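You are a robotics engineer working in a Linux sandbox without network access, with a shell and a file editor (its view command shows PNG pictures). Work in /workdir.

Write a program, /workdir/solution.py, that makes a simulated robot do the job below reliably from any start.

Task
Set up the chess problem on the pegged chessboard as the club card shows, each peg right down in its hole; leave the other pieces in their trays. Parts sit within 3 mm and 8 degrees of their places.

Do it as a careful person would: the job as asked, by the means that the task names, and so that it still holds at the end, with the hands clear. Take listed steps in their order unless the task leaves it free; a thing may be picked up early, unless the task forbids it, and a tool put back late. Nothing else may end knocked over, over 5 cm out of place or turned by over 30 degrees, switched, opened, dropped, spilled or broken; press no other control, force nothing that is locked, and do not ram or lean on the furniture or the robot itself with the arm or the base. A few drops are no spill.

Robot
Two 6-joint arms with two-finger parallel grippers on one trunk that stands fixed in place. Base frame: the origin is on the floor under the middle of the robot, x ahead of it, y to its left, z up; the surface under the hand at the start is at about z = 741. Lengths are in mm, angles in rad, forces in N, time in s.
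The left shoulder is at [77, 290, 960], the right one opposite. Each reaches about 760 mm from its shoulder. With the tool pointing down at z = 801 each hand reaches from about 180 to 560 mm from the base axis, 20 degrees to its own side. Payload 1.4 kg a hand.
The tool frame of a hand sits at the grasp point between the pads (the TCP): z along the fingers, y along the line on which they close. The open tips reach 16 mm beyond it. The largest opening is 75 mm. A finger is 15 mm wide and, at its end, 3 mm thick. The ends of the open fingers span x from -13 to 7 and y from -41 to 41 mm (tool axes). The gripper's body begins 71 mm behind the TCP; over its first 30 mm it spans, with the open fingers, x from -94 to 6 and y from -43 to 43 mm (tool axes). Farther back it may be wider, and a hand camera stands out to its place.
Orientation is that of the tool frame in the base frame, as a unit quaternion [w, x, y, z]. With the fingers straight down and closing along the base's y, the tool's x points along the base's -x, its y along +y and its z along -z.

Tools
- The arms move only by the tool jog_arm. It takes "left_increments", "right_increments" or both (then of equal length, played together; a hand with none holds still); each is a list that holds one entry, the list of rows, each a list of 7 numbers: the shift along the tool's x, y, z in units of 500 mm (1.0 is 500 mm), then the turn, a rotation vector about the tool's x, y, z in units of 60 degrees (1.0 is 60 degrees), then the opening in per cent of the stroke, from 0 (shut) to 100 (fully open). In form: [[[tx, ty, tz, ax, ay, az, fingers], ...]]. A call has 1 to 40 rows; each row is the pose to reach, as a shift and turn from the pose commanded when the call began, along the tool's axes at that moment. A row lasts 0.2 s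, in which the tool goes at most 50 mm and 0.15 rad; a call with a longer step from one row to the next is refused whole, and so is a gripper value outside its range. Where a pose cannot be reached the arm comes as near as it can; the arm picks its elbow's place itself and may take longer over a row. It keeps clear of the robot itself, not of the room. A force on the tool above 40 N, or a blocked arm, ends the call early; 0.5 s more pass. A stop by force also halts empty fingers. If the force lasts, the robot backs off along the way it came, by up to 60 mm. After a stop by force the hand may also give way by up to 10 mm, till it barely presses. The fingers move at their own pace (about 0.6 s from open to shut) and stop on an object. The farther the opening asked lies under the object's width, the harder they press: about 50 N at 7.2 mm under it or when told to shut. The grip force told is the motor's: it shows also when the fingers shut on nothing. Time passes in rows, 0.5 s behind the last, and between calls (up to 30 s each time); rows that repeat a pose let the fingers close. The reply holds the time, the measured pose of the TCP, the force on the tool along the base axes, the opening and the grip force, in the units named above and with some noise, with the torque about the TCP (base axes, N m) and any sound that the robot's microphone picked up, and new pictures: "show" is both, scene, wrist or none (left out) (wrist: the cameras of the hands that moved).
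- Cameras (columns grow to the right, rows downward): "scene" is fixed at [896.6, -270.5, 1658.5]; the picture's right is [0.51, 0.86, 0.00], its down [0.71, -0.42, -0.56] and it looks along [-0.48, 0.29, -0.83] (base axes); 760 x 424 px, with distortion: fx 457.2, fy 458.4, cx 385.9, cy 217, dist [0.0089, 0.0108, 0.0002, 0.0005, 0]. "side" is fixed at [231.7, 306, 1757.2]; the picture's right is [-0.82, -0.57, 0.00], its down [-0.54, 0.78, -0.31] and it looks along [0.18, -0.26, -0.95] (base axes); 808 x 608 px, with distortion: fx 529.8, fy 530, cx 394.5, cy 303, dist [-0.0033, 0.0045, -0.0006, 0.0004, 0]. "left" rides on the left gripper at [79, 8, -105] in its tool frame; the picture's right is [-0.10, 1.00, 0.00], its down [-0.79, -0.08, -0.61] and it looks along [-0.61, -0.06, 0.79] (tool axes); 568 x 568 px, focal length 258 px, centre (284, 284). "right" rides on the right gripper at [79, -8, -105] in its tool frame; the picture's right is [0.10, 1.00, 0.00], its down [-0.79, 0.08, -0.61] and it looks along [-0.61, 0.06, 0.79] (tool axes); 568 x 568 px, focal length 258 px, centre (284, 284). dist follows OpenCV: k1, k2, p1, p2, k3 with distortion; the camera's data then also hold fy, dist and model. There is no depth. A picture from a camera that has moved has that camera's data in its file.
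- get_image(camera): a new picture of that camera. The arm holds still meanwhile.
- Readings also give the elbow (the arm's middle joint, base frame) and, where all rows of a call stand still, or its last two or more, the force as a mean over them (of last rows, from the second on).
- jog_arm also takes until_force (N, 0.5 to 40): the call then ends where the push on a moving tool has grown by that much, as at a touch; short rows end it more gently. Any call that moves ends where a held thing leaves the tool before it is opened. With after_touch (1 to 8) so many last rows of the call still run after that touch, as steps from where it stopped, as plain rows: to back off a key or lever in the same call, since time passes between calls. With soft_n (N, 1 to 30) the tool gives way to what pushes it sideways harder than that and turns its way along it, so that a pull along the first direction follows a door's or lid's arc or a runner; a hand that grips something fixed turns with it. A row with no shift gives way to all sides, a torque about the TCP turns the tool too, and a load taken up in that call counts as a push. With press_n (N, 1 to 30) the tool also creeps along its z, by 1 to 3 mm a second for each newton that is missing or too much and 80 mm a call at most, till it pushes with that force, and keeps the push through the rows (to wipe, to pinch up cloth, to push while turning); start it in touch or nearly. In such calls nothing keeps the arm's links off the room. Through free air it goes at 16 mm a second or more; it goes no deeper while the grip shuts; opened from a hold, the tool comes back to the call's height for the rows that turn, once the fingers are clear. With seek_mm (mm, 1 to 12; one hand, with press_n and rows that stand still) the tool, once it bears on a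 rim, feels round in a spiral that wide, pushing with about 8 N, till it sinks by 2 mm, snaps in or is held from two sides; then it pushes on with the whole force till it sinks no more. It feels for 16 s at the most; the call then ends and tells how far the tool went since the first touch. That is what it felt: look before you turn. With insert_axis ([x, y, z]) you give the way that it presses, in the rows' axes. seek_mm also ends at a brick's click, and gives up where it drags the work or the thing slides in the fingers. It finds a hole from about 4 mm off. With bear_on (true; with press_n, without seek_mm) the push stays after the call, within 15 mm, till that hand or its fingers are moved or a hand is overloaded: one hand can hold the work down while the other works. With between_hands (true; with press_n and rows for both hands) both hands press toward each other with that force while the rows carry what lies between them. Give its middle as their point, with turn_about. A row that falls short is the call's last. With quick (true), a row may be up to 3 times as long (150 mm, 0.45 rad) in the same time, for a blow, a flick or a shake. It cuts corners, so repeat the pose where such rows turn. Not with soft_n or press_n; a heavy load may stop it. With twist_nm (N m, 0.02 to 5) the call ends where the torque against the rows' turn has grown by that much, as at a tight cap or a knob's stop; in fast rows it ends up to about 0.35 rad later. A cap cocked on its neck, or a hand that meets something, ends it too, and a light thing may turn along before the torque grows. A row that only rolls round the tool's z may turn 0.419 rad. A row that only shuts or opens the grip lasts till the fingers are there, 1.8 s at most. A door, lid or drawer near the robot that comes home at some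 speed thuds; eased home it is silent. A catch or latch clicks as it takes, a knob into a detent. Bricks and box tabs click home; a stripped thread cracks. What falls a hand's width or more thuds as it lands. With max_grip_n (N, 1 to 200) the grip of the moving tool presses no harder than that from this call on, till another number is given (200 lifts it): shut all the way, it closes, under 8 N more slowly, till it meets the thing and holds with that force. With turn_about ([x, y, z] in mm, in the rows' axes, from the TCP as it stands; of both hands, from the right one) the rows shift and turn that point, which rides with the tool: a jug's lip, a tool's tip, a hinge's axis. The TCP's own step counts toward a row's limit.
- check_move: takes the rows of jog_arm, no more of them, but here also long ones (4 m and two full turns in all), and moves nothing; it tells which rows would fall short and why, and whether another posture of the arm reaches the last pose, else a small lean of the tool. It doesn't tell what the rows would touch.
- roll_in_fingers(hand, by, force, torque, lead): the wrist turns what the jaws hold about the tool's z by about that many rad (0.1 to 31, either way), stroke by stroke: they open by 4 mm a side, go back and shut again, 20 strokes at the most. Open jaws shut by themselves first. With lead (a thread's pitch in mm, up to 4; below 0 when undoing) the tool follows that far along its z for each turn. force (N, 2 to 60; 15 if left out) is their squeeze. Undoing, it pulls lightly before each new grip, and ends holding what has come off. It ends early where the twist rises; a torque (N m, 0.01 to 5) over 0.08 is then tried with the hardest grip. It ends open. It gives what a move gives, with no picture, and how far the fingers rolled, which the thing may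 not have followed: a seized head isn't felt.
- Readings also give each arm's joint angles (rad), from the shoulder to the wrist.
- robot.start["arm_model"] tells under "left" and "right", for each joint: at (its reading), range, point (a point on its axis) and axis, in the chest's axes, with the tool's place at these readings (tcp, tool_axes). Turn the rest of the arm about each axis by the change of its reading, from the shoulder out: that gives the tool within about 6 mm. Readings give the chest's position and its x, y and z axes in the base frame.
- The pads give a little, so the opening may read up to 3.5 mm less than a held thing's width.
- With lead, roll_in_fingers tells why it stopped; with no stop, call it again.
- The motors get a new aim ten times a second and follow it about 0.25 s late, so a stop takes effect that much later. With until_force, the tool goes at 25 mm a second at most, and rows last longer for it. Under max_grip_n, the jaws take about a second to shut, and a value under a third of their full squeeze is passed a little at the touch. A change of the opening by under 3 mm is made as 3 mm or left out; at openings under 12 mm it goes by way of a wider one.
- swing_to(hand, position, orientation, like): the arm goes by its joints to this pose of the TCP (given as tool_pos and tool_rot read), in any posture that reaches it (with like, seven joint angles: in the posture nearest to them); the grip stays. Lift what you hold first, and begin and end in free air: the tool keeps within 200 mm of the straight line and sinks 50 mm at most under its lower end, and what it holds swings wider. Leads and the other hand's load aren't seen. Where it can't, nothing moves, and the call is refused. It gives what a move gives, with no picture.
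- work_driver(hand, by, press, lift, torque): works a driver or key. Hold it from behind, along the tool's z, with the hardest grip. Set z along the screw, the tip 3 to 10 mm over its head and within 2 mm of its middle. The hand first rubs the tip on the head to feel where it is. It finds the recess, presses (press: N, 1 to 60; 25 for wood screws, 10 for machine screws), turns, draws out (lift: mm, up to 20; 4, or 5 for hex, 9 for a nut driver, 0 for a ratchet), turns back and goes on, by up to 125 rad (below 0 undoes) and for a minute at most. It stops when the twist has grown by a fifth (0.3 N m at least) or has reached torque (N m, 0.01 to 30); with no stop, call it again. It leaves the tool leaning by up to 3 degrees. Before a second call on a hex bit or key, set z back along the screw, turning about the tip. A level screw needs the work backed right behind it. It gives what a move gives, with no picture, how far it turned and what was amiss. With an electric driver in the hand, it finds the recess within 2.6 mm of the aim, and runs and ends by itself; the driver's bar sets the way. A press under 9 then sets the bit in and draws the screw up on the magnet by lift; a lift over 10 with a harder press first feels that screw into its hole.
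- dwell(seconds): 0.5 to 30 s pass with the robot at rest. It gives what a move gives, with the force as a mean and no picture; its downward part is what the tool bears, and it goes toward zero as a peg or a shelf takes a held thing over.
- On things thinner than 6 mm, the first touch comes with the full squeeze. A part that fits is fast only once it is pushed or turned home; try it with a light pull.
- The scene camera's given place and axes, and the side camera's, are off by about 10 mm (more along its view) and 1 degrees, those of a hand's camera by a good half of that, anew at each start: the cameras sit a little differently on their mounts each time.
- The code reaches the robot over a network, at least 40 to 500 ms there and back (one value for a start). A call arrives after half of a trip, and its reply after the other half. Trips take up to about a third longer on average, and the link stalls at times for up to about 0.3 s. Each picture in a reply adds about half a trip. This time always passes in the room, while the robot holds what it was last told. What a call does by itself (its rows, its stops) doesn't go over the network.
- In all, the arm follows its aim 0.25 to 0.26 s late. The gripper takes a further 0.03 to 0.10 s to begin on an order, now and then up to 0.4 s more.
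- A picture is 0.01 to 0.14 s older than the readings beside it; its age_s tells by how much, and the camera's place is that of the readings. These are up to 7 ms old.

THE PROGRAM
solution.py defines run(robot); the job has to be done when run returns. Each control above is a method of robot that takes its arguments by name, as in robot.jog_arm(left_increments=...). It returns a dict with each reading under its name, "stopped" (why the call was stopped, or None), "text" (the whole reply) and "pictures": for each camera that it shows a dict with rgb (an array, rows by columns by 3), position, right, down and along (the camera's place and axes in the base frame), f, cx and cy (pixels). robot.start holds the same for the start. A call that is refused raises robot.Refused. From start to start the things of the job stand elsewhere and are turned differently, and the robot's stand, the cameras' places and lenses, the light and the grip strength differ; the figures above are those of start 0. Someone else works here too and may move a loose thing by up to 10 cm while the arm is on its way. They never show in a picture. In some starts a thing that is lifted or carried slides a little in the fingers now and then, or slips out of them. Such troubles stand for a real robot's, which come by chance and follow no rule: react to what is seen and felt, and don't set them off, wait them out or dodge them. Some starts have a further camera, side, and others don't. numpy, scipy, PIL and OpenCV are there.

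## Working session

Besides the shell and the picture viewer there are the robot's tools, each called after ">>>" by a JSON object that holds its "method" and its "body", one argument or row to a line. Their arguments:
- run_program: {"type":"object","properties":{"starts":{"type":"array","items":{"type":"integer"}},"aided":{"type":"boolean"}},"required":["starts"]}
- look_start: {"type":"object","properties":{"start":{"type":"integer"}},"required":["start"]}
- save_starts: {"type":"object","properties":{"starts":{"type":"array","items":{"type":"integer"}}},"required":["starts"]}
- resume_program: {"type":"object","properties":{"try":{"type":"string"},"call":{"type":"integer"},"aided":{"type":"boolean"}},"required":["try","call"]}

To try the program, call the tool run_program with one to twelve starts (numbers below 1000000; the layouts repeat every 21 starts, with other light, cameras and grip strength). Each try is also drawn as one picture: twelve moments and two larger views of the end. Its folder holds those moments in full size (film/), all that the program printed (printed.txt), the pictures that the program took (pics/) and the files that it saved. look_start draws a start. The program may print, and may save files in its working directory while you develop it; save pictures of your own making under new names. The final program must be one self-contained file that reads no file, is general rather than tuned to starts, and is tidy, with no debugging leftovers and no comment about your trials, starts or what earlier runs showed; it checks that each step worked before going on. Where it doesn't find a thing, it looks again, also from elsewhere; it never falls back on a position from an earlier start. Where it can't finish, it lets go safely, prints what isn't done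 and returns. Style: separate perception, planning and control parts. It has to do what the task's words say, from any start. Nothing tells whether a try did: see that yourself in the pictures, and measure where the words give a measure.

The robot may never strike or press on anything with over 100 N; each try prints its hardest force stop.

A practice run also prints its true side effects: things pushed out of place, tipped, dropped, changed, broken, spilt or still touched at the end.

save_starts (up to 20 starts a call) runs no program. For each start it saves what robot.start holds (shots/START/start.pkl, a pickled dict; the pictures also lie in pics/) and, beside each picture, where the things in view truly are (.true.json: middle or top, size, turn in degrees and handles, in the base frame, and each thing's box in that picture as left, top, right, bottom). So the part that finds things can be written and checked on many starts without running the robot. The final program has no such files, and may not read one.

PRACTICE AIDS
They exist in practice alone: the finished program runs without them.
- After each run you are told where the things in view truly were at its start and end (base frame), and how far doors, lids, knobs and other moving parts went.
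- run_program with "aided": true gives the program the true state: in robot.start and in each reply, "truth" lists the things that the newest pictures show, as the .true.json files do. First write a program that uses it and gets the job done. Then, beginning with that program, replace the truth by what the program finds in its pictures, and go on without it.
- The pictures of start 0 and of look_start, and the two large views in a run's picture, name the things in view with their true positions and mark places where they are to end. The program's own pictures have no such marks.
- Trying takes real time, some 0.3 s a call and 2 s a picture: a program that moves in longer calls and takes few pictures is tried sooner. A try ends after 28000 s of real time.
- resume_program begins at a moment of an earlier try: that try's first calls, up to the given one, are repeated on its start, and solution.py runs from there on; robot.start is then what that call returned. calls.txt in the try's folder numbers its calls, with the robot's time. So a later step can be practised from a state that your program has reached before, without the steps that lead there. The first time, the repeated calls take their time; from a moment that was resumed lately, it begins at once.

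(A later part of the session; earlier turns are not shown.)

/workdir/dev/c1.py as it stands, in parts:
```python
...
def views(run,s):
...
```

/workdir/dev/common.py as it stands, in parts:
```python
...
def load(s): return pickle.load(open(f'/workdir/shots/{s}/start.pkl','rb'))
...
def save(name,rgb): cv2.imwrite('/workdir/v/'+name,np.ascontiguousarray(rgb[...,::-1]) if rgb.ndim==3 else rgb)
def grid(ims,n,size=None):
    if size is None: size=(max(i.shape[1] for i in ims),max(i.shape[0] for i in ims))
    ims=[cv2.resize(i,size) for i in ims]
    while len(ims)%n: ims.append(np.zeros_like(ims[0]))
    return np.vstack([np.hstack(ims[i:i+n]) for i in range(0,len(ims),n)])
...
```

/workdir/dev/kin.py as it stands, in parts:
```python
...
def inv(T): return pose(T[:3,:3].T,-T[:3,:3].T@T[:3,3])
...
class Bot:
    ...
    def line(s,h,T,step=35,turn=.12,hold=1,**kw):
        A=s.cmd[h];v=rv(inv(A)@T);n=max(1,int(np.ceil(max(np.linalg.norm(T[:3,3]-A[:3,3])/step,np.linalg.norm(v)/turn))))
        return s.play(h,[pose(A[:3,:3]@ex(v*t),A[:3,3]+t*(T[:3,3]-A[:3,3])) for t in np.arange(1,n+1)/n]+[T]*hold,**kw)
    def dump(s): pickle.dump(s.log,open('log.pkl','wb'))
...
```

```bash
mkdir -p /workdir/src; cd /workdir/src; cat > a_geometry.py <<'E'
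"""Sets up the chess problem of the club card on the pegged chessboard."""

import itertools
from dataclasses import dataclass, field, replace
from functools import cached_property

import cv2
import numpy as np
from scipy import ndimage
from scipy.linalg import cho_factor, cho_solve
from scipy.spatial.transform import Rotation

# ======================================================================================
# Geometry. Poses are 4 x 4 matrices in the base frame; lengths in mm, angles in rad.
# ======================================================================================

DEG = np.pi / 180
EX, EY, UP = np.eye(3)


def unit(v):
    v = np.asarray(v, float)
    return v / np.maximum(np.linalg.norm(v, axis=-1, keepdims=True), 1e-9)


def norm(v):
    return np.linalg.norm(v, axis=-1)


def level(v):
    """The horizontal part of a vector."""
    return np.asarray(v, float) * [1, 1, 0]


def angle_between(a, b):
    return np.arccos(np.clip(np.sum(unit(a) * unit(b), axis=-1), -1, 1))


def rotation(vector):
    """The rotation matrices of rotation vectors."""
    vector = np.array(vector, float)
    if vector.ndim == 1:
        return cv2.Rodrigues(vector)[0]
    return Rotation.from_rotvec(vector.reshape(-1, 3)).as_matrix().reshape(vector.shape + (3,))


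def about(axis, angle):
    return rotation(np.asarray(angle, float)[..., None] * axis)


def turn_of(matrix):
    """The rotation vector of a rotation matrix or pose."""
    return Rotation.from_matrix(np.array(matrix[..., :3, :3])).as_rotvec()


def aligning(a, b):
    """The least rotation that turns the direction a into the direction b."""
    return rotation(unit(np.cross(a, b)) * angle_between(a, b))


def pose(axes=np.eye(3), origin=(0, 0, 0)):
    axes, origin = np.asarray(axes), np.asarray(origin)
    result = np.zeros(np.broadcast_shapes(axes.shape[:-2], origin.shape[:-1]) + (4, 4))
    result[..., :3, :3], result[..., :3, 3], result[..., 3, 3] = axes, origin, 1
    return result


def inverse(frame):
    axes = np.swapaxes(frame[..., :3, :3], -1, -2)
    return pose(axes, -(axes @ frame[..., :3, 3:])[..., 0])


def shifted(frame, shift):
    return pose(frame[..., :3, :3], frame[..., :3, 3] + shift)


def out_of(frame, points):
    """Points given in a frame, as seen from the frame's parent."""
    return np.asarray(points, float) @ frame[:3, :3].T + frame[:3, 3]


def into(frame, points):
    """Points given in a frame's parent, as seen from the frame."""
    return (np.asarray(points, float) - frame[:3, 3]) @ frame[:3, :3]


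def twisted(frame, twist):
    """A frame shifted by twist[:3] and turned about its own origin by twist[3:]."""
    return pose(rotation(twist[..., 3:]) @ frame[..., :3, :3], frame[..., :3, 3] + twist[..., :3])


def twist_between(a, b):
    return np.r_[b[:3, 3] - a[:3, 3], turn_of(b[:3, :3] @ a[:3, :3].T)]


def bearing(v):
    return np.arctan2(v[..., 1], v[..., 0])


def lattice(xs, ys, zs=(0.0,)):
    """All points with the given coordinates, as a list."""
    return np.stack(np.meshgrid(xs, ys, zs, indexing="ij"), -1).reshape(-1, 3).astype(float)


# ======================================================================================
# The robot's build. The right arm is the mirror image of the left one.
# ======================================================================================

HANDS = ("left", "right")
OTHER = {"left": "right", "right": "left"}
SIDE = {"left": 1.0, "right": -1.0}
JOINT_RANGE = np.array([[-2.583, 3.019], [-1.536, 2.059], [0.035, 3.054],
                        [-1.536, 1.536], [0.035, 3.107], [-2.059, 2.059]])
JOINT_OFFSETS = np.array([[60, 300, 960], [20, 0, 0], [0, 0, 264],
                          [-60, 0, 245], [0, 0, 74], [0, 0, 0]], float)
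JOINT_AXES = np.array([-UP, EY, EY, EY, -EX, EY])
WRIST_TO_TCP = np.array([44.0, 0.0, 166.3])
TOOL_AXES_AT_ZERO = np.array([EX, UP, -EY]).T
UPPER_ARM, FOREARM, WRIST_LINK = norm(JOINT_OFFSETS[2:5])
STRAIGHT_ELBOW = np.arctan2(60, 245)
FULL_OPENING = 75.0


def mirrored(hand, frame):
    flip = np.diag([1, SIDE[hand], 1, 1])
    return flip @ frame @ flip


def shoulder(hand):
    return JOINT_OFFSETS[0] * [1, SIDE[hand], 1]


def arm_chain(hand, joints):
    """For joint angles: the joints' places, their axes and the tool's pose."""
    axes, place, places, directions = np.eye(3), np.zeros(joints.shape[:-1] + (3,)), [], []
    for k in range(6):
        place = place + axes @ JOINT_OFFSETS[k]
        axes = axes @ about(JOINT_AXES[k], joints[..., k])
        places.append(place)
        directions.append(axes @ JOINT_AXES[k])
    axes = axes @ TOOL_AXES_AT_ZERO
    flip = np.array([1, SIDE[hand], 1])
    return (np.stack(places, -2) * flip, np.stack(directions, -2) * flip * SIDE[hand],
            mirrored(hand, pose(axes, place + axes @ WRIST_TO_TCP)))


def tool_at(hand, joints):
    return arm_chain(hand, joints)[2]


def joints_for(hand, tool):
    """The joint angles for tool poses, and the arm's slack there: about how many mm the
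    tool stays inside the limits of joints and reach (negative if it is beyond them)."""
    tool = mirrored(hand, tool)
    wrist = tool[..., :3, 3] - tool[..., :3, :3] @ WRIST_TO_TCP - JOINT_OFFSETS[0]
    swing = -bearing(wrist)
    axes = about(UP, swing) @ tool[..., :3, :3] @ TOOL_AXES_AT_ZERO.T
    pitch = np.arctan2(-axes[..., 0, 1], -axes[..., 2, 1]) % (2 * np.pi)
    bend = np.arccos(np.clip(axes[..., 1, 1], -1, 1))
    roll = np.arctan2(-axes[..., 1, 0], axes[..., 1, 2])
    out = norm(wrist[..., :2]) - JOINT_OFFSETS[1, 0] - WRIST_LINK * np.sin(pitch)
    rise = wrist[..., 2] - WRIST_LINK * np.cos(pitch)
    span = np.hypot(out, rise)
    fold = np.arccos(np.clip((span**2 - UPPER_ARM**2 - FOREARM**2) / (2 * UPPER_ARM * FOREARM), -1, 1))
    lift = np.arctan2(out, rise) - np.arctan2(FOREARM * np.sin(fold), UPPER_ARM + FOREARM * np.cos(fold))
    elbow = fold + STRAIGHT_ELBOW
    joints = np.stack([swing, lift, elbow, pitch - lift - elbow, bend, roll], -1)
    room = np.minimum(joints - JOINT_RANGE[:, 0], JOINT_RANGE[:, 1] - joints).min(-1)
    return joints, np.minimum(200 * room, UPPER_ARM + FOREARM - span)


def facing(heading, tilt=0.0):
    """Tool axes with the camera looking toward a heading and the fingers pointing down, then
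    tilted so that they point ahead, which lowers the camera."""
    return about(UP, heading) @ np.diag([-1.0, 1.0, -1.0]) @ about(EY, -np.asarray(tilt))
E
cat > c_camera.py <<'E'
# ======================================================================================
# Perception: pictures, and where the hand cameras truly are.
# ======================================================================================

def sample(image, pixels):
    """The image's values at pixel positions, interpolated."""
    flat = np.asarray(pixels, np.float32).reshape(-1, 2)
    width = min(max(len(flat), 1), 4096)
    padded = np.concatenate([flat, np.zeros((width - len(flat) % width, 2), np.float32)])
    values = cv2.remap(image, padded.reshape(-1, width, 2), None, cv2.INTER_LINEAR)
    return values.reshape((-1,) + image.shape[2:])[:len(flat)].reshape(pixels.shape[:-1] + image.shape[2:])


def find_steps(image, pixels, normals, reach):
    """How far along each normal, within reach pixels, the image rises most, and by how much."""
    along = np.arange(-np.ceil(reach) - 1.5, np.ceil(reach) + 1.6, 0.5)
    profile = sample(image, pixels[:, None] + along[:, None] * normals[:, None])
    rise, along = profile[:, 4:] - profile[:, :-4], along[2:-2]
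    best = 1 + np.argmax((rise * (1 - 0.4 * (along / along[-1])**2))[:, 1:-1], axis=1)
    before, peak, after = (rise[np.arange(len(best)), best + k] for k in (-1, 0, 1))
    fraction = 0.5 * (before - after) / np.minimum(before - 2 * peak + after, -1e-6)
    return along[best] + 0.5 * np.clip(fraction, -1, 1), np.maximum(peak, 0)


def line_points(starts, ends, spacing):
    """Points spread over line segments, the direction at each, and its segment's number."""
    counts = np.maximum(1, np.round(norm(ends - starts) / spacing)).astype(int)
    which = np.repeat(np.arange(len(counts)), counts)
    share = (np.arange(len(which)) - (np.cumsum(counts) - counts)[which] + 0.5) / counts[which]
    return starts[which] + share[:, None] * (ends - starts)[which], unit(ends - starts)[which], which


class View:
    """One picture of a hand camera, with the best estimate of the tool's pose at that moment."""

    def __init__(self, picture, hand, reading, opening, tool, mount):
        self.rgb = np.asarray(picture["rgb"], np.uint8)
        self.focal = float(picture["f"])
        self.centre = np.array([picture["cx"], picture["cy"]], float) - 0.5
        self.hand, self.reading, self.opening = hand, reading, opening
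        self.tool, self.mount = tool, mount

    @property
    def camera(self):
        return self.tool @ self.mount

    @property
    def eye(self):
        return self.camera[:3, 3]

    @cached_property
    def colour(self):
        return self.rgb.astype(np.float32)

    @cached_property
    def grey(self):
        return np.ascontiguousarray(self.colour[..., 1])

    @cached_property
    def unmasked(self):
        """Nonzero where neither the picture's border nor the camera's own gripper is."""
        outline = self.project(out_of(self.tool, gripper_outline(self.hand, self.opening)))
        height, width = self.rgb.shape[:2]
        corners = [[width / 2 + SIDE[self.hand] * width * k, height + 150] for k in (0.5, -0.5)]
        mask = np.ones((height, width), np.uint8)
        cv2.fillPoly(mask, [np.round(np.vstack([outline, corners])).astype(np.int32)], 0)
        mask[:2] = mask[-2:] = mask[:, :2] = mask[:, -2:] = 0
        return cv2.erode(mask, cv2.getStructuringElement(cv2.MORPH_ELLIPSE, (7, 7)))

    def project(self, points):
        local = into(self.camera, points)
        return np.clip(self.centre + self.focal * local[..., :2] / np.maximum(local[..., 2:], 1e-3), -3e3, 3e3)

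    def rays(self, pixels):
        flat = (pixels - self.centre) / self.focal
        return unit(np.concatenate([flat, np.ones_like(flat[..., :1])], -1) @ self.camera[:3, :3].T)

    def shows(self, points):
        return sample(self.unmasked, self.project(points)) > 0

    def edge_geometry(self, points, tangents):
        """For points on edges: their pixels, the normals in the picture (to the left of the
        tangents), and how many pixels along its normal each point goes per mm of its shift."""
        pixels = self.project(points)
        normals = unit(self.project(points + 0.1 * tangents) - pixels)[:, ::-1] * [1, -1]
        return pixels, normals, self.sensitivity(points, normals)

    def sensitivity(self, points, normals):
        camera = self.camera
        local = into(camera, points)
        depth = np.maximum(local[:, 2:], 1.0)
        slope = np.c_[normals, -np.sum(normals * local[:, :2], 1, keepdims=True) / depth]
        return (slope * self.focal / depth) @ camera[:3, :3].T

    def from_above(self, image, xs, ys, height):
        """The image laid onto a level plane (rows along x, columns along y), and where it holds."""
        pixels = self.project(lattice(xs, ys, [height])).reshape(len(xs), len(ys), 2)
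        return sample(image, pixels), sample(self.unmasked, pixels) > 0


def twist_rows(points, sensitivity, pivot):
    """Pixels per unit of a twist of the points about a pivot."""
    return np.c_[sensitivity, np.cross(points - pivot, sensitivity)]


def measure_mount(views):
    """The camera's pose in the tool frame, from the outline of its own open gripper. The
    mean of several pictures keeps that outline sharp and smears the background."""
    first = views[0]
    mean = np.mean([np.minimum(view.colour.mean(2), 130) for view in views], 0).astype(np.float32)
    outline = gripper_outline(first.hand, first.opening)
    points, tangents, _ = line_points(outline[GRIPPER_EDGES], outline[GRIPPER_EDGES + 1], 2.0)
    tangents = tangents * SIDE[first.hand]
    probe = View({"rgb": first.rgb, "f": first.focal, "cx": first.centre[0] + 0.5, "cy": first.centre[1] + 0.5},
                 first.hand, None, first.opening, np.eye(4), first.mount)
    for blur, step, count in ((4.0, 2.5, 11), (1.5, 1.0, 3)):
        smooth = cv2.GaussianBlur(np.log(mean + 10), (0, 0), blur)
        shifts = lattice(*[np.arange(-count, count + 1) * step] * 3)
        normals = probe.edge_geometry(points, tangents)[1][::2] * blur
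        pixels = probe.project(points[None, ::2] - shifts[:, None])
        contrast = np.clip(sample(smooth, pixels + normals) - sample(smooth, pixels - normals), -0.1, 0.3)
        probe.mount = shifted(probe.mount, shifts[contrast.mean(1).argmax()])
    stiffness = np.array([1e-3] * 3 + [(0.7 * DEG)**-2] * 3)
    for reach in (6, 4, 3, 2, 2, 2):
        pixels, normals, sensitivity = probe.edge_geometry(points, tangents)
        miss, rise = find_steps(mean, pixels, normals, reach)
        rows = -twist_rows(points, sensitivity, probe.eye)
        weight = np.clip(rise / 15, 0, 1) / (1 + (5 * miss / reach)**2) / 0.5**2
        pull = stiffness * twist_between(probe.mount, first.mount)
        probe.mount = twisted(probe.mount, np.linalg.solve(
            rows.T @ (rows * weight[:, None]) + np.diag(stiffness), rows.T @ (weight * miss) + pull))
    return probe.mount if np.mean((np.abs(miss) < 1) & (rise > 3)) > 0.7 else None


class ArmErrors:
    """How a tool truly lies beside its reading: a Gaussian process over the arm's postures,
    which learns from every picture that shows the board or a tray."""

    SMOOTH = np.array([6.0] * 3 + [1.2 * DEG] * 3)**2
    LOCAL = np.array([0.6] * 3 + [0.1 * DEG] * 3)**2
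    PLAY = np.array([0.5] * 3 + [0.1 * DEG] * 3)**2
    JOINT_OFFSET = 2.5 * DEG
    MEMORY = 110

    def __init__(self, hand):
        self.hand, self.readings, self.errors, self.noises = hand, [], [], []
        self.known = self.factor = self.weights = None

    def _describe(self, readings):
        readings = readings.reshape(-1, 4, 4)
        places, axes, _ = arm_chain(self.hand, joints_for(self.hand, readings)[0])
        effects = np.concatenate([np.cross(axes, readings[:, None, :3, 3] - places), axes], -1)
        where = np.c_[readings[:, :3, 3] / 450, readings[:, :3, 2] / 1.8, readings[:, :3, 0] / 3.5]
        return where, effects.transpose(0, 2, 1).reshape(-1, 6) * self.JOINT_OFFSET

    def _covariance(self, a, b):
        apart = np.sum((a[0][:, None] - b[0][None])**2, -1)
        return (a[1] @ b[1].T + np.kron(np.exp(-apart / 2), np.diag(self.SMOOTH))
                + np.kron(np.exp(-8 * apart), np.diag(self.LOCAL)))

    def learn(self, reading, tool, noise):
        if len(self.readings) == self.MEMORY:
            apart = norm(self.known[0][:, None] - self.known[0][None]) + 1e3 * np.tri(self.MEMORY)
            for record in (self.readings, self.errors, self.noises):
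                del record[apart.min(1).argmin()]
        self.readings.append(reading)
        self.errors.append(twist_between(reading, tool))
        self.noises.append(noise + np.diag(self.PLAY))
        self.known = self._describe(np.array(self.readings))
        covariance = self._covariance(self.known, self.known)
        for k, block in enumerate(self.noises):
            covariance[6 * k:6 * k + 6, 6 * k:6 * k + 6] += block
        self.factor = cho_factor(covariance)
        self.weights = cho_solve(self.factor, np.ravel(self.errors))

    def error(self, readings):
        if not self.readings:
            return np.zeros(readings.shape[:-2] + (6,))
        where, effects = self._describe(readings)
        apart = np.sum((where[:, None] - self.known[0][None])**2, -1)
        weights = self.weights.reshape(-1, 6)
        error = ((effects @ (self.known[1].T @ self.weights)).reshape(-1, 6)
                 + np.exp(-apart / 2) @ weights * self.SMOOTH + np.exp(-8 * apart) @ weights * self.LOCAL)
        return error.reshape(readings.shape[:-2] + (6,))

    def doubt(self, reading):
        here = self._describe(reading)
        covariance = self._covariance(here, here) + np.diag(self.PLAY)
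        if self.readings:
            shared = self._covariance(here, self.known)
            covariance -= shared @ cho_solve(self.factor, shared.T)
        return covariance

    def true_pose(self, reading):
        return twisted(reading, self.error(reading))

    def reading_for(self, tool):
        reading = tool
        for _ in range(3):
            reading = twisted(tool, -self.error(reading))
        return reading


@dataclass
class Sighting:
    """Known points measured in a picture: each is seen on the line through `pixels` that
    lies across `normals`."""
    points: np.ndarray
    pixels: np.ndarray
    normals: np.ndarray
    weights: np.ndarray

    @classmethod
    def of_points(cls, points, pixels, accuracy):
        return cls(np.repeat(points, 2, 0).reshape(-1, 3), np.repeat(pixels, 2, 0).reshape(-1, 2),
                   np.tile(np.eye(2), (len(points), 1)), np.full(2 * len(points), accuracy**-2.0))

    def __add__(self, other):
        return Sighting(*(np.concatenate(pair) for pair in zip(vars(self).values(), vars(other).values())))

    def misses(self, view):
        return np.sum((self.pixels - view.project(self.points)) * self.normals, 1)


def adjust_view(view, sighting, expected, doubt, tolerance):
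    """Moves the view's tool pose to where the sighting and the expected pose agree best.
    Returns what the sighting alone tells: an information matrix and its pull on the pose."""
    stiffness = np.linalg.inv(doubt)
    for slack in (4, 2, 1, 1):
        miss = sighting.misses(view)
        rows = -twist_rows(sighting.points, view.sensitivity(sighting.points, sighting.normals), view.tool[:3, 3])
        weight = sighting.weights / (1 + (miss / (slack * tolerance))**2)**2
        information, pull = rows.T @ (rows * weight[:, None]), rows.T @ (weight * miss)
        step = np.linalg.solve(information + stiffness, pull + stiffness @ twist_between(view.tool, expected))
        view.tool = twisted(view.tool, step)
    return information, pull - information @ step
E
cat > b_things.py <<'E'
# The open left gripper's outline as its camera sees it (tool frame), how each corner follows
# the opening, and the corners at which a sharp edge to the next one begins.
GRIPPER_CORNERS = np.array([
    [6.3, -62.33, -65.41], [6.3, -62.2, -52.7], [6.3, -44.74, -10.89], [6.3, -40.05, 16.0],
    [6.3, -37.38, 16.0], [-4.89, -37.38, 16.0], [-17.58, -37.55, 2.76], [-55.01, -40.2, -37.84],
    [-1.38, -15.13, -68.75], [-1.19, -3.19, -68.86], [6.3, 2.5, -74.58], [6.3, 2.44, -68.06],
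    [6.3, 6.12, -62.39], [6.3, 25.05, -62.42], [-44.89, 39.36, -27.56], [-17.58, 37.55, 2.76],
    [-4.89, 37.38, 16.0], [6.3, 37.38, 16.0], [6.3, 40.05, 16.0], [6.3, 44.74, -10.89],
    [6.3, 60.4, -48.82], [6.3, 60.54, -53.16], [6.3, 60.57, -68.12]])
GRIPPER_TRAVEL = np.array([-0.5] * 8 + [0.0] * 2 + [0.5] * 13)
GRIPPER_EDGES = np.array([0, 1, 2, 3, 4, 5, 6, 8, 10, 12, 14, 15, 16, 17, 18, 19, 21])


def gripper_outline(hand, opening):
    return (GRIPPER_CORNERS + np.outer(GRIPPER_TRAVEL * (opening - FULL_OPENING), EY)) * [1, SIDE[hand], 1]


# ======================================================================================
# The things of the job. The frames of board and trays lie on the table, under their middles.
# ======================================================================================

NOMINAL_TABLE = 741.0
SQUARE, BOARD_HALF, BOARD_TOP = 30.0, 140.0, 22.0
TRAY_HALF = np.array([130.0, 155.0])
TRAY_FLOOR, RIM_TOP, RIM_WIDTH = 5.0, 11.0, 5.0
RACK_MIDDLE, RACK_HALF, RACK_TOP = np.array([0.0, -30.0]), np.array([90.0, 65.0]), 17.0
RACK_HOLES = lattice([-60, 0, 60], [-65, 5], [RACK_TOP])
HOLE_RADIUS, PEG_LENGTH = 3.2, 10.0
E
cat > d_furniture.py <<'E'
# ======================================================================================
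# Perception: the board and the trays.
# ======================================================================================

def checker_crossings(image, valid, radius, least_contrast):
    """The (row, column) places where four squares of a checker pattern meet, strongest first."""
    span = np.arange(-radius - 1, radius + 2)
    offsets = span[:, None] + 1j * span[None]
    ring = np.exp(-(np.abs(offsets) - radius)**2)

    def harmonic(order):
        kernel = ring * np.exp(1j * order * np.angle(offsets)) / ring.sum()
        return np.hypot(cv2.filter2D(image, -1, kernel.real), cv2.filter2D(image, -1, kernel.imag))

    response = (harmonic(2) - 1.5 * harmonic(1)) * ndimage.binary_erosion(valid, iterations=radius)
    response = cv2.GaussianBlur(response, (0, 0), 0.7)
    peaks = np.argwhere((response == ndimage.maximum_filter(response, 2 * radius + 1))
                        & (response > least_contrast / 6))
    return peaks[np.argsort(-response[tuple(peaks.T)])].astype(float)


def warp(homography, points):
    return cv2.perspectiveTransform(np.asarray(points, float).reshape(-1, 1, 2), homography).reshape(np.shape(points))


def grow_grid(crossings, pitch):
    """The largest regular grid of about that pitch among points: its places and grid numbers."""
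    best = np.zeros((0, 2)), np.zeros((0, 2))
    for seed in crossings[:30]:
        steps = [step for step in crossings - seed if 0.72 * pitch < norm(step) < 1.28 * pitch]
        pairs = [(a, b) for a in steps for b in steps if a[0] * b[1] - a[1] * b[0] > 0.9 * norm(a) * norm(b)]
        if not pairs:
            continue
        mapping = np.linalg.inv(np.vstack([np.c_[pairs[0][0], pairs[0][1], seed], UP]))
        for extent in (1, 2, 3, 4, 6, 6):
            numbers = warp(mapping, crossings)
            fits = (norm(numbers - np.round(numbers)) < 0.18) & (np.abs(numbers).max(1) < extent + 0.5)
            mapping = cv2.findHomography(crossings[fits], np.round(numbers[fits]))[0] if fits.sum() > 5 else None
            if mapping is None:
                break
        if mapping is not None and fits.sum() > len(best[0]):
            best = crossings[fits], np.round(numbers[fits])
    return best


def camera_from_points(view, points, pixels):
    """The camera's pose in the frame of some coplanar points that it sees."""
    _, turn, shift = cv2.solvePnP(points, (pixels - view.centre) / view.focal, np.eye(3), None,
                                  flags=cv2.SOLVEPNP_SQPNP)
    return inverse(pose(rotation(turn.ravel()), shift.ravel()))


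def set_level(frame, height):
    return pose(about(UP, bearing(frame[:3, 0])), [*frame[:2, 3], height])


class Board:
    """The chessboard: x runs from file a to file h, y from rank 1 to rank 8."""

    def __init__(self, frame):
        self.frame = frame

    def hole(self, square):
        file, rank = ord(square[0]) - ord("a"), int(square[1]) - 1
        return out_of(self.frame, [(file - 3.5) * SQUARE, (rank - 3.5) * SQUARE, BOARD_TOP])

    @staticmethod
    def search(view, table):
        """Returns the board's frame if the picture shows enough of it, and a point on it if the
        picture shows some of it."""
        xs, ys, top = np.arange(200, 900, 2.0), np.arange(-500, 600, 2.0), table + BOARD_TOP
        crossings = checker_crossings(*view.from_above(np.log(view.grey + 10), xs, ys, top), 4, 0.36)
        places, numbers = grow_grid(crossings, SQUARE / 2)
        if len(places) < 9:
            return None, None
        places = np.c_[xs[0] + 2 * places[:, 0], ys[0] + 2 * places[:, 1], np.full(len(places), top)]
        if len(places) < 30 or np.any(np.ptp(numbers, axis=0) != 6):
            return None, places.mean(0)
        points = np.c_[(numbers - numbers.min(0) - 3) * SQUARE, np.full(len(places), BOARD_TOP)]
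        frame = view.camera @ inverse(camera_from_points(view, points, view.project(places)))
        turns = [frame @ pose(about(UP, k * np.pi / 2)) for k in range(4)]
        diagonal = [[k + 9, k, BOARD_TOP] for k in (np.arange(8) - 3.5) * SQUARE]
        shades = [np.median(sample(view.grey, view.project(out_of(turn, diagonal)))) for turn in turns[:2]]
        turns = turns[int(np.argmin(shades))::2]
        lettering = [Board._lettering(view, turn) / max(shades) for turn in turns]
        if not np.all(np.isfinite(lettering)) or abs(lettering[0] - lettering[1]) < 0.15:
            return None, places.mean(0)
        return turns[int(np.argmax(lettering))], places.mean(0)

    @staticmethod
    def _lettering(view, frame):
        """How much light print the two borders that should bear the letters and numbers show."""
        strip = lattice(np.arange(-110, 111), np.arange(-134, -125), [BOARD_TOP])
        points = out_of(frame, np.vstack([strip, strip[:, [1, 0, 2]]]))
        shades = sample(view.grey, view.project(points))[view.shows(points)]
        return np.ptp(np.percentile(shades, [40, 94])) if len(shades) > len(points) / 3 else np.nan

    def sight(self, view, reach):
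        """Finds the squares' corners within reach mm of where the view's pose expects them."""
        half = 12 + int(2 * min(reach, 12))
        span = np.arange(-half, half + 1) / 2
        patch = lattice(span, span).reshape(len(span), len(span), 3)
        ramp = np.clip(np.arange(-12, 13) / 2, -1, 1)
        template = np.outer(ramp, ramp).astype(np.float32)
        points, pixels, strays = [], [], 0
        for i, j in itertools.product(range(-4, 5), repeat=2):
            corner = np.array([i * SQUARE, j * SQUARE, BOARD_TOP])
            place = out_of(self.frame, corner)
            if not view.shows(place + lattice([-4, 4], [-4, 4])).all() or unit(view.eye - place)[2] < 0.17:
                continue
            image = sample(view.grey, view.project(out_of(self.frame, corner + patch)))
            match = cv2.matchTemplate(image, template * (1 if (i + j) % 2 else -1), cv2.TM_CCOEFF_NORMED)
            row, column = np.unravel_index(match.argmax(), match.shape)
            if match[row, column] < 0.9:
                continue
            if max(abs(i), abs(j)) == 4:
                strays += 1
                continue
            found = cv2.cornerSubPix(cv2.GaussianBlur(image, (0, 0), 1.2), np.float32([[column + 12, row + 12]]),
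                                     (8, 8), (-1, -1), (3, 15, 0.02))[0]
            points.append(place)
            pixels.append(view.project(out_of(self.frame, corner + [*(found[::-1] - half) / 2, 0])))
        return Sighting.of_points(*(([], []) if strays > 1 else (points, pixels)), 0.25)

    @staticmethod
    def confirmed(view, sighting):
        agreeing = np.abs(sighting.misses(view)) < 0.8
        return agreeing.sum() >= 10 and agreeing.mean() > 0.7


def rectangle(middle, half, height=0.0):
    """The corners of a level rectangle, anticlockwise."""
    return np.c_[middle + half * np.array([[-1, -1], [1, -1], [1, 1], [-1, 1]]), np.full(4, height)]


def behind_box(eye, points, low, high):
    """Which points a box hides from an eye; all in the box's frame."""
    way = eye - points
    way = np.where(np.abs(way) < 1e-6, 1e-6, way)
    a, b = (low - points) / way, (high - points) / way
    return np.maximum(np.minimum(a, b).max(-1), 0) < np.minimum(np.maximum(a, b).min(-1), 1)


class Tray:
    """A shallow wooden tray with a rack of six holes."""

    def __init__(self, frame):
        self.frame = frame

    @staticmethod
    def search(view, table, board):
        """The rough frame of the tray that the picture shows best, or None."""
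        step, half = 5.0, 46
        xs, ys = np.arange(50, 1050, step), view.eye[1] + np.arange(-550, 550, step)
        image, valid = view.from_above(cv2.GaussianBlur(view.colour, (0, 0), 1), xs, ys, table + RIM_TOP)
        on_board = np.abs(into(board.frame, lattice(xs, ys))[:, :2]).max(1) < BOARD_HALF + 8
        valid &= ~on_board.reshape(valid.shape)
        warmth = np.log((image[..., 0] + 8) / (image[..., 2] + 8))
        plain, wood = np.percentile(warmth[valid], [25, 88])
        evidence = (np.clip((2 * warmth - plain - wood) / (wood - plain + 1e-3) * 2, -1, 1) * valid).astype(np.float32)
        span = np.arange(-half, half + 1) * step
        best_score, best = 0.5, None
        for heading in np.arange(0, 180, 2) * DEG:
            beyond = (np.abs(lattice(span, span) @ about(UP, heading))[:, :2] - TRAY_HALF).max(1)
            inner, outer = beyond < 0, (beyond > 0) & (beyond < 22)
            template = (inner / inner.sum() - outer / outer.sum()).reshape(len(span), -1) / 2
            match = cv2.matchTemplate(evidence, template.astype(np.float32), cv2.TM_CCORR)
            row, column = np.unravel_index(match.argmax(), match.shape)
            if match[row, column] > best_score:
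                best_score = match[row, column]
                best = pose(about(UP, heading), [xs[row + half], ys[column + half], table])
        if best is None:
            return None

        def rack_hue(frame):
            strip = lattice(np.arange(-70, 71, 4), np.arange(-80, -49, 4), [RACK_TOP])
            colours = sample(view.colour, view.project(out_of(frame, strip))) + 1
            return np.median(colours[:, 1] / colours[:, 0])

        return min((best, best @ pose(about(UP, np.pi))), key=rack_hue)

    def hides(self, eye, points, margin=0.0):
        """Which points lie behind the rack or the rim."""
        eye, points = into(self.frame, eye), into(self.frame, points)
        hidden = np.zeros(points.shape[:-1], bool)
        for low, high in TRAY_BOXES[1:]:
            hidden |= behind_box(eye, points, low - margin, high + margin)
        return hidden

    def _outline(self, view, middle, half, foot, top):
        """Points and tangents along a box's outline: the foot of its near sides, else their top."""
        corners = rectangle(middle, half)
        ahead = unit(np.roll(corners, -1, 0) - corners)
        points, tangents, _ = line_points(corners + 8 * ahead, np.roll(corners, -1, 0) - 8 * ahead, 6.0)
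        near = np.sum(np.cross(tangents, UP) * (into(self.frame, view.eye) - points), 1) > 0
        points[:, 2] = np.where(near, foot, top)
        return out_of(self.frame, points), tangents @ self.frame[:3, :3].T, near

    def sight(self, view, reach):
        """Finds the tray's outline, the rack's edges and its empty holes within about reach mm."""
        around = out_of(self.frame, line_points(rectangle(0, TRAY_HALF + 14),
                                                np.roll(rectangle(0, TRAY_HALF + 14), 1, 0), 10.0)[0])
        table = sample(view.colour, view.project(around[view.shows(around)])) + 1
        cast = np.percentile(table[:, 0] / table[:, 2], 30) if len(table) else 1.0
        wood = view.colour[..., 0] - np.float32(cast) * view.colour[..., 2]
        points, tangents, _ = self._outline(view, 0, TRAY_HALF, 0.0, RIM_TOP)
        sighting = self._sight_edges(view, wood, points, tangents, reach, 1.2)
        if reach <= 8:
            sighting += self._sight_holes(view, reach)
        if reach <= 3:
            points, tangents, near = self._outline(view, RACK_MIDDLE, RACK_HALF, RACK_TOP, RACK_TOP)
            sighting += self._sight_edges(view, view.grey, points[near], tangents[near], reach, 1.2)
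        return sighting

    def _sight_edges(self, view, image, points, tangents, reach, accuracy):
        keep = view.shows(points) & ~self.hides(view.eye, points, -0.5) & (unit(view.eye - points)[:, 2] > 0.3)
        points = points[keep]
        pixels, normals, sensitivity = view.edge_geometry(points, tangents[keep])
        scale = np.median(norm(sensitivity)) if len(points) else 1.0
        miss, rise = find_steps(cv2.GaussianBlur(image, (0, 0), 0.9), pixels, normals, max(2.0, reach * scale))
        pixels = pixels + miss[:, None] * normals
        weights = np.clip((rise - 3) / 10, 0, 1) * (sample(view.unmasked, pixels) > 0)
        return Sighting(points, pixels, normals, weights / accuracy**2)

    def _sight_holes(self, view, reach):
        half = 11 + int(2 * reach)
        span = np.arange(-half, half + 1) / 2
        patch = lattice(span, span).reshape(len(span), len(span), 3)
        disc = np.arange(-11, 12) / 2
        template = np.clip(np.hypot(disc[:, None], disc) - HOLE_RADIUS + 0.5, 0, 1).astype(np.float32)
        points, pixels = [], []
        for hole in out_of(self.frame, RACK_HOLES):
            if not view.shows(hole + lattice([-5, 5], [-5, 5])).all():
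                continue
            match = cv2.matchTemplate(sample(view.grey, view.project(hole + patch)), template, cv2.TM_CCOEFF_NORMED)
            if match.max() > 0.82:
                middle = np.array(ndimage.center_of_mass(np.maximum(match - match.max() + 0.12, 0)))
                points.append(hole)
                pixels.append(view.project(hole + [*(middle + 11 - half) / 2, 0]))
        return Sighting.of_points(points, pixels, 0.4)

    @staticmethod
    def confirmed(view, sighting):
        agreeing = (np.abs(sighting.misses(view)) < 1.5) & (sighting.weights > 0.1)
        return agreeing.sum() >= 20 and agreeing.mean() > 0.6


def register(view, landmark, doubt):
    """Corrects the view's pose by the board or a tray. Returns the tool pose that the picture
    alone tells and its covariance, or None (and leaves the view) if the thing isn't there."""
    expected = view.tool
    spread = np.sqrt(np.diag(doubt))
    widest = 3 * (spread[:3].max() + 150 * spread[3:].max()) + 3
    for reach in [r for r in (24, 14, 8) if r < 1.6 * widest] + [5, 2]:
        sighting = landmark.sight(view, reach)
        information, pull = adjust_view(view, sighting, expected, 4 * doubt, max(1.0, reach / 2.5))
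    if not landmark.confirmed(view, sighting):
        view.tool = expected
        return None
    covariance = np.linalg.inv(information + np.diag([50.0] * 3 + [0.2] * 3)**-2.0 * np.eye(6)
                               if False else information + np.diag(np.array([50.0] * 3 + [0.2] * 3)**-2))
    return twisted(view.tool, covariance @ pull), covariance
E
python3 - <<'E'
s=open('d_furniture.py').read()
s=s.replace("""information + np.diag([50.0] * 3 + [0.2] * 3)**-2.0 * np.eye(6)
                               if False else information""","information")
open('d_furniture.py','w').write(s)
E
cat >> b_things.py <<'E'


def box(middle, half, top):
    """The low and high corner of a box that stands on the table."""
    return np.r_[np.subtract(middle, half), 0.0], np.r_[np.add(middle, half), top]


BOARD_BOX = box([0, 0], BOARD_HALF, BOARD_TOP)
TRAY_BOXES = [box([0, 0], TRAY_HALF, TRAY_FLOOR), box(RACK_MIDDLE, RACK_HALF, RACK_TOP)] + [
    box(way * (TRAY_HALF - RIM_WIDTH / 2), np.where(way, RIM_WIDTH / 2, TRAY_HALF), RIM_TOP)
    for way in np.array([[1, 0], [-1, 0], [0, 1], [0, -1]])]
E
cd ../dev; cat > lib.py <<'E'
import glob,pickle,time,sys,os
for _f in sorted(glob.glob('/workdir/src/[a-z]_*.py')): exec(compile(open(_f).read(),_f,'exec'))
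from common import load,truth,save,grid
np.set_printoptions(precision=2,suppress=True,linewidth=200)
def rd(l,h):
    T=tool_at(h,np.delete(np.array(l[h+'_joint angles'],float),2));T[:3,3]=l[h+'_tool_pos'];return T
def mkview(l,h,mount=None,err=None):
    p=l['pictures'][h];T=rd(l,h)
    if mount is None: mount=inverse(T)@pose(rotation(turn_of(np.array([p['right'],p['down'],p['along']]).T)),p['position'])
    return View(p,h,T,l[h+'_grip_width'],T if err is None else err.true_pose(T),mount)
E
cat > t1.py <<'E'
from lib import *
L=pickle.load(open('../runs/005_start0/log.pkl','rb'))
board=Board(pose(about(UP,-97*DEG),[575,14,741]));out={}
for h in HANDS:
    W=[l for l in L if l['h']==h and l['tag']=='board']
    t=time.time();M=measure_mount([mkview(l,h) for l in W[::12]]);print(h,twist_between(mkview(W[0],h).mount,M)*[1,1,1,57,57,57],time.time()-t)
    print(twist_between(M,measure_mount([mkview(l,h) for l in W[5::17]]))*[1,1,1,57,57,57])
    o=[]
    for l in W[::6]:
        f,p=Board.search(mkview(l,h,M),741);o.append(None if f is None else (*f[:3,3].round().tolist(),round(bearing(f[:3,0])/DEG)))
    print(o)
    E=ArmErrors(h);inn=[];t=time.time()
    for l in W[12:]+W[:12]:
        v=mkview(l,h,M,E);T=v.tool
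        if not E.readings:
            f,p=Board.search(v,741);v.tool=board.frame@inverse(f)@v.tool
        r=register(v,board,E.doubt(v.reading))
        if r is None:print('fail');continue
        inn.append(twist_between(T,r[0]));E.learn(v.reading,*r)
    print(np.abs(inn[1:]).mean(0)*[1,1,1,57,57,57],np.abs(inn[1:]).max(0),(time.time()-t)/len(W))
    tray=Tray(pose(about(UP,-96*DEG),[595,361,741] if h=='left' else [530,-276,741]))
    for l in W[:3]:
        f=Tray.search(mkview(l,h,M,E),741,board);print(None if f is None else (f[:3,3],bearing(f[:3,0])/DEG))
    V=[]
    for l in W[:1]+[l for l in L if l['h']==h and 'pegged' in l['tag']]:
        v=mkview(l,h,M,E);T=v.tool;D=E.doubt(v.reading);r=register(v,tray,D)
        if r is None:print('fail');continue
        s=tray.sight(v,2);m=s.misses(v)
        if len(V)<8:print(twist_between(T,v.tool)*[1,1,1,57,57,57],np.sqrt(np.diag(D))[:3],np.sqrt(np.diag(r[1]))[:3],len(m),np.median(abs(m)).round(2),np.mean(abs(m)<1.5).round(2))
        E.learn(v.reading,*r);v.tag=l['tag'];V.append(v)
    out[h]=(M,E,tray,V)
ims=[]
for h in HANDS:
  for v in out[h][3][1::9]:
    s=out[h][2].sight(v,2);im=v.rgb.copy()
    for a,b,w in zip(v.project(s.points),s.pixels,s.weights):
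        cv2.line(im,tuple(a.round().astype(int)),tuple((a+(b-a)*5).round().astype(int)),(0,255,0) if w>.1 else (255,0,0))
    ims.append(im[:400])
save('a.png',grid(ims,3))
for h in HANDS:
    for v in out[h][3]:
        for k in ('colour','grey'):v.__dict__.pop(k,None)
pickle.dump(out,open('t1.pkl','wb'))
E
python3 t1.py
```

```text
left [ 3.45  9.16  6.53 -1.07  0.2  -0.07] 0.24605178833007812
[ 0.01 -0.17 -0.03  0.01  0.01 -0.09]
[None, None, None, None, None, None, None, (589.0, -2.0, 757.0, -96), None]Traceback (most recent call last):
  File "/workdir/dev/t1.py", line 16, in <module>
    f,p=Board.search(v,741);v.tool=board.frame@inverse(f)@v.tool
                                               ~~~~~~~^^^
  File "/workdir/src/a_geometry.py", line 69, in inverse
    axes = np.swapaxes(frame[..., :3, :3], -1, -2)
                       ~~~~~^^^^^^^^^^^^^
TypeError: 'NoneType' object is not subscriptable
```

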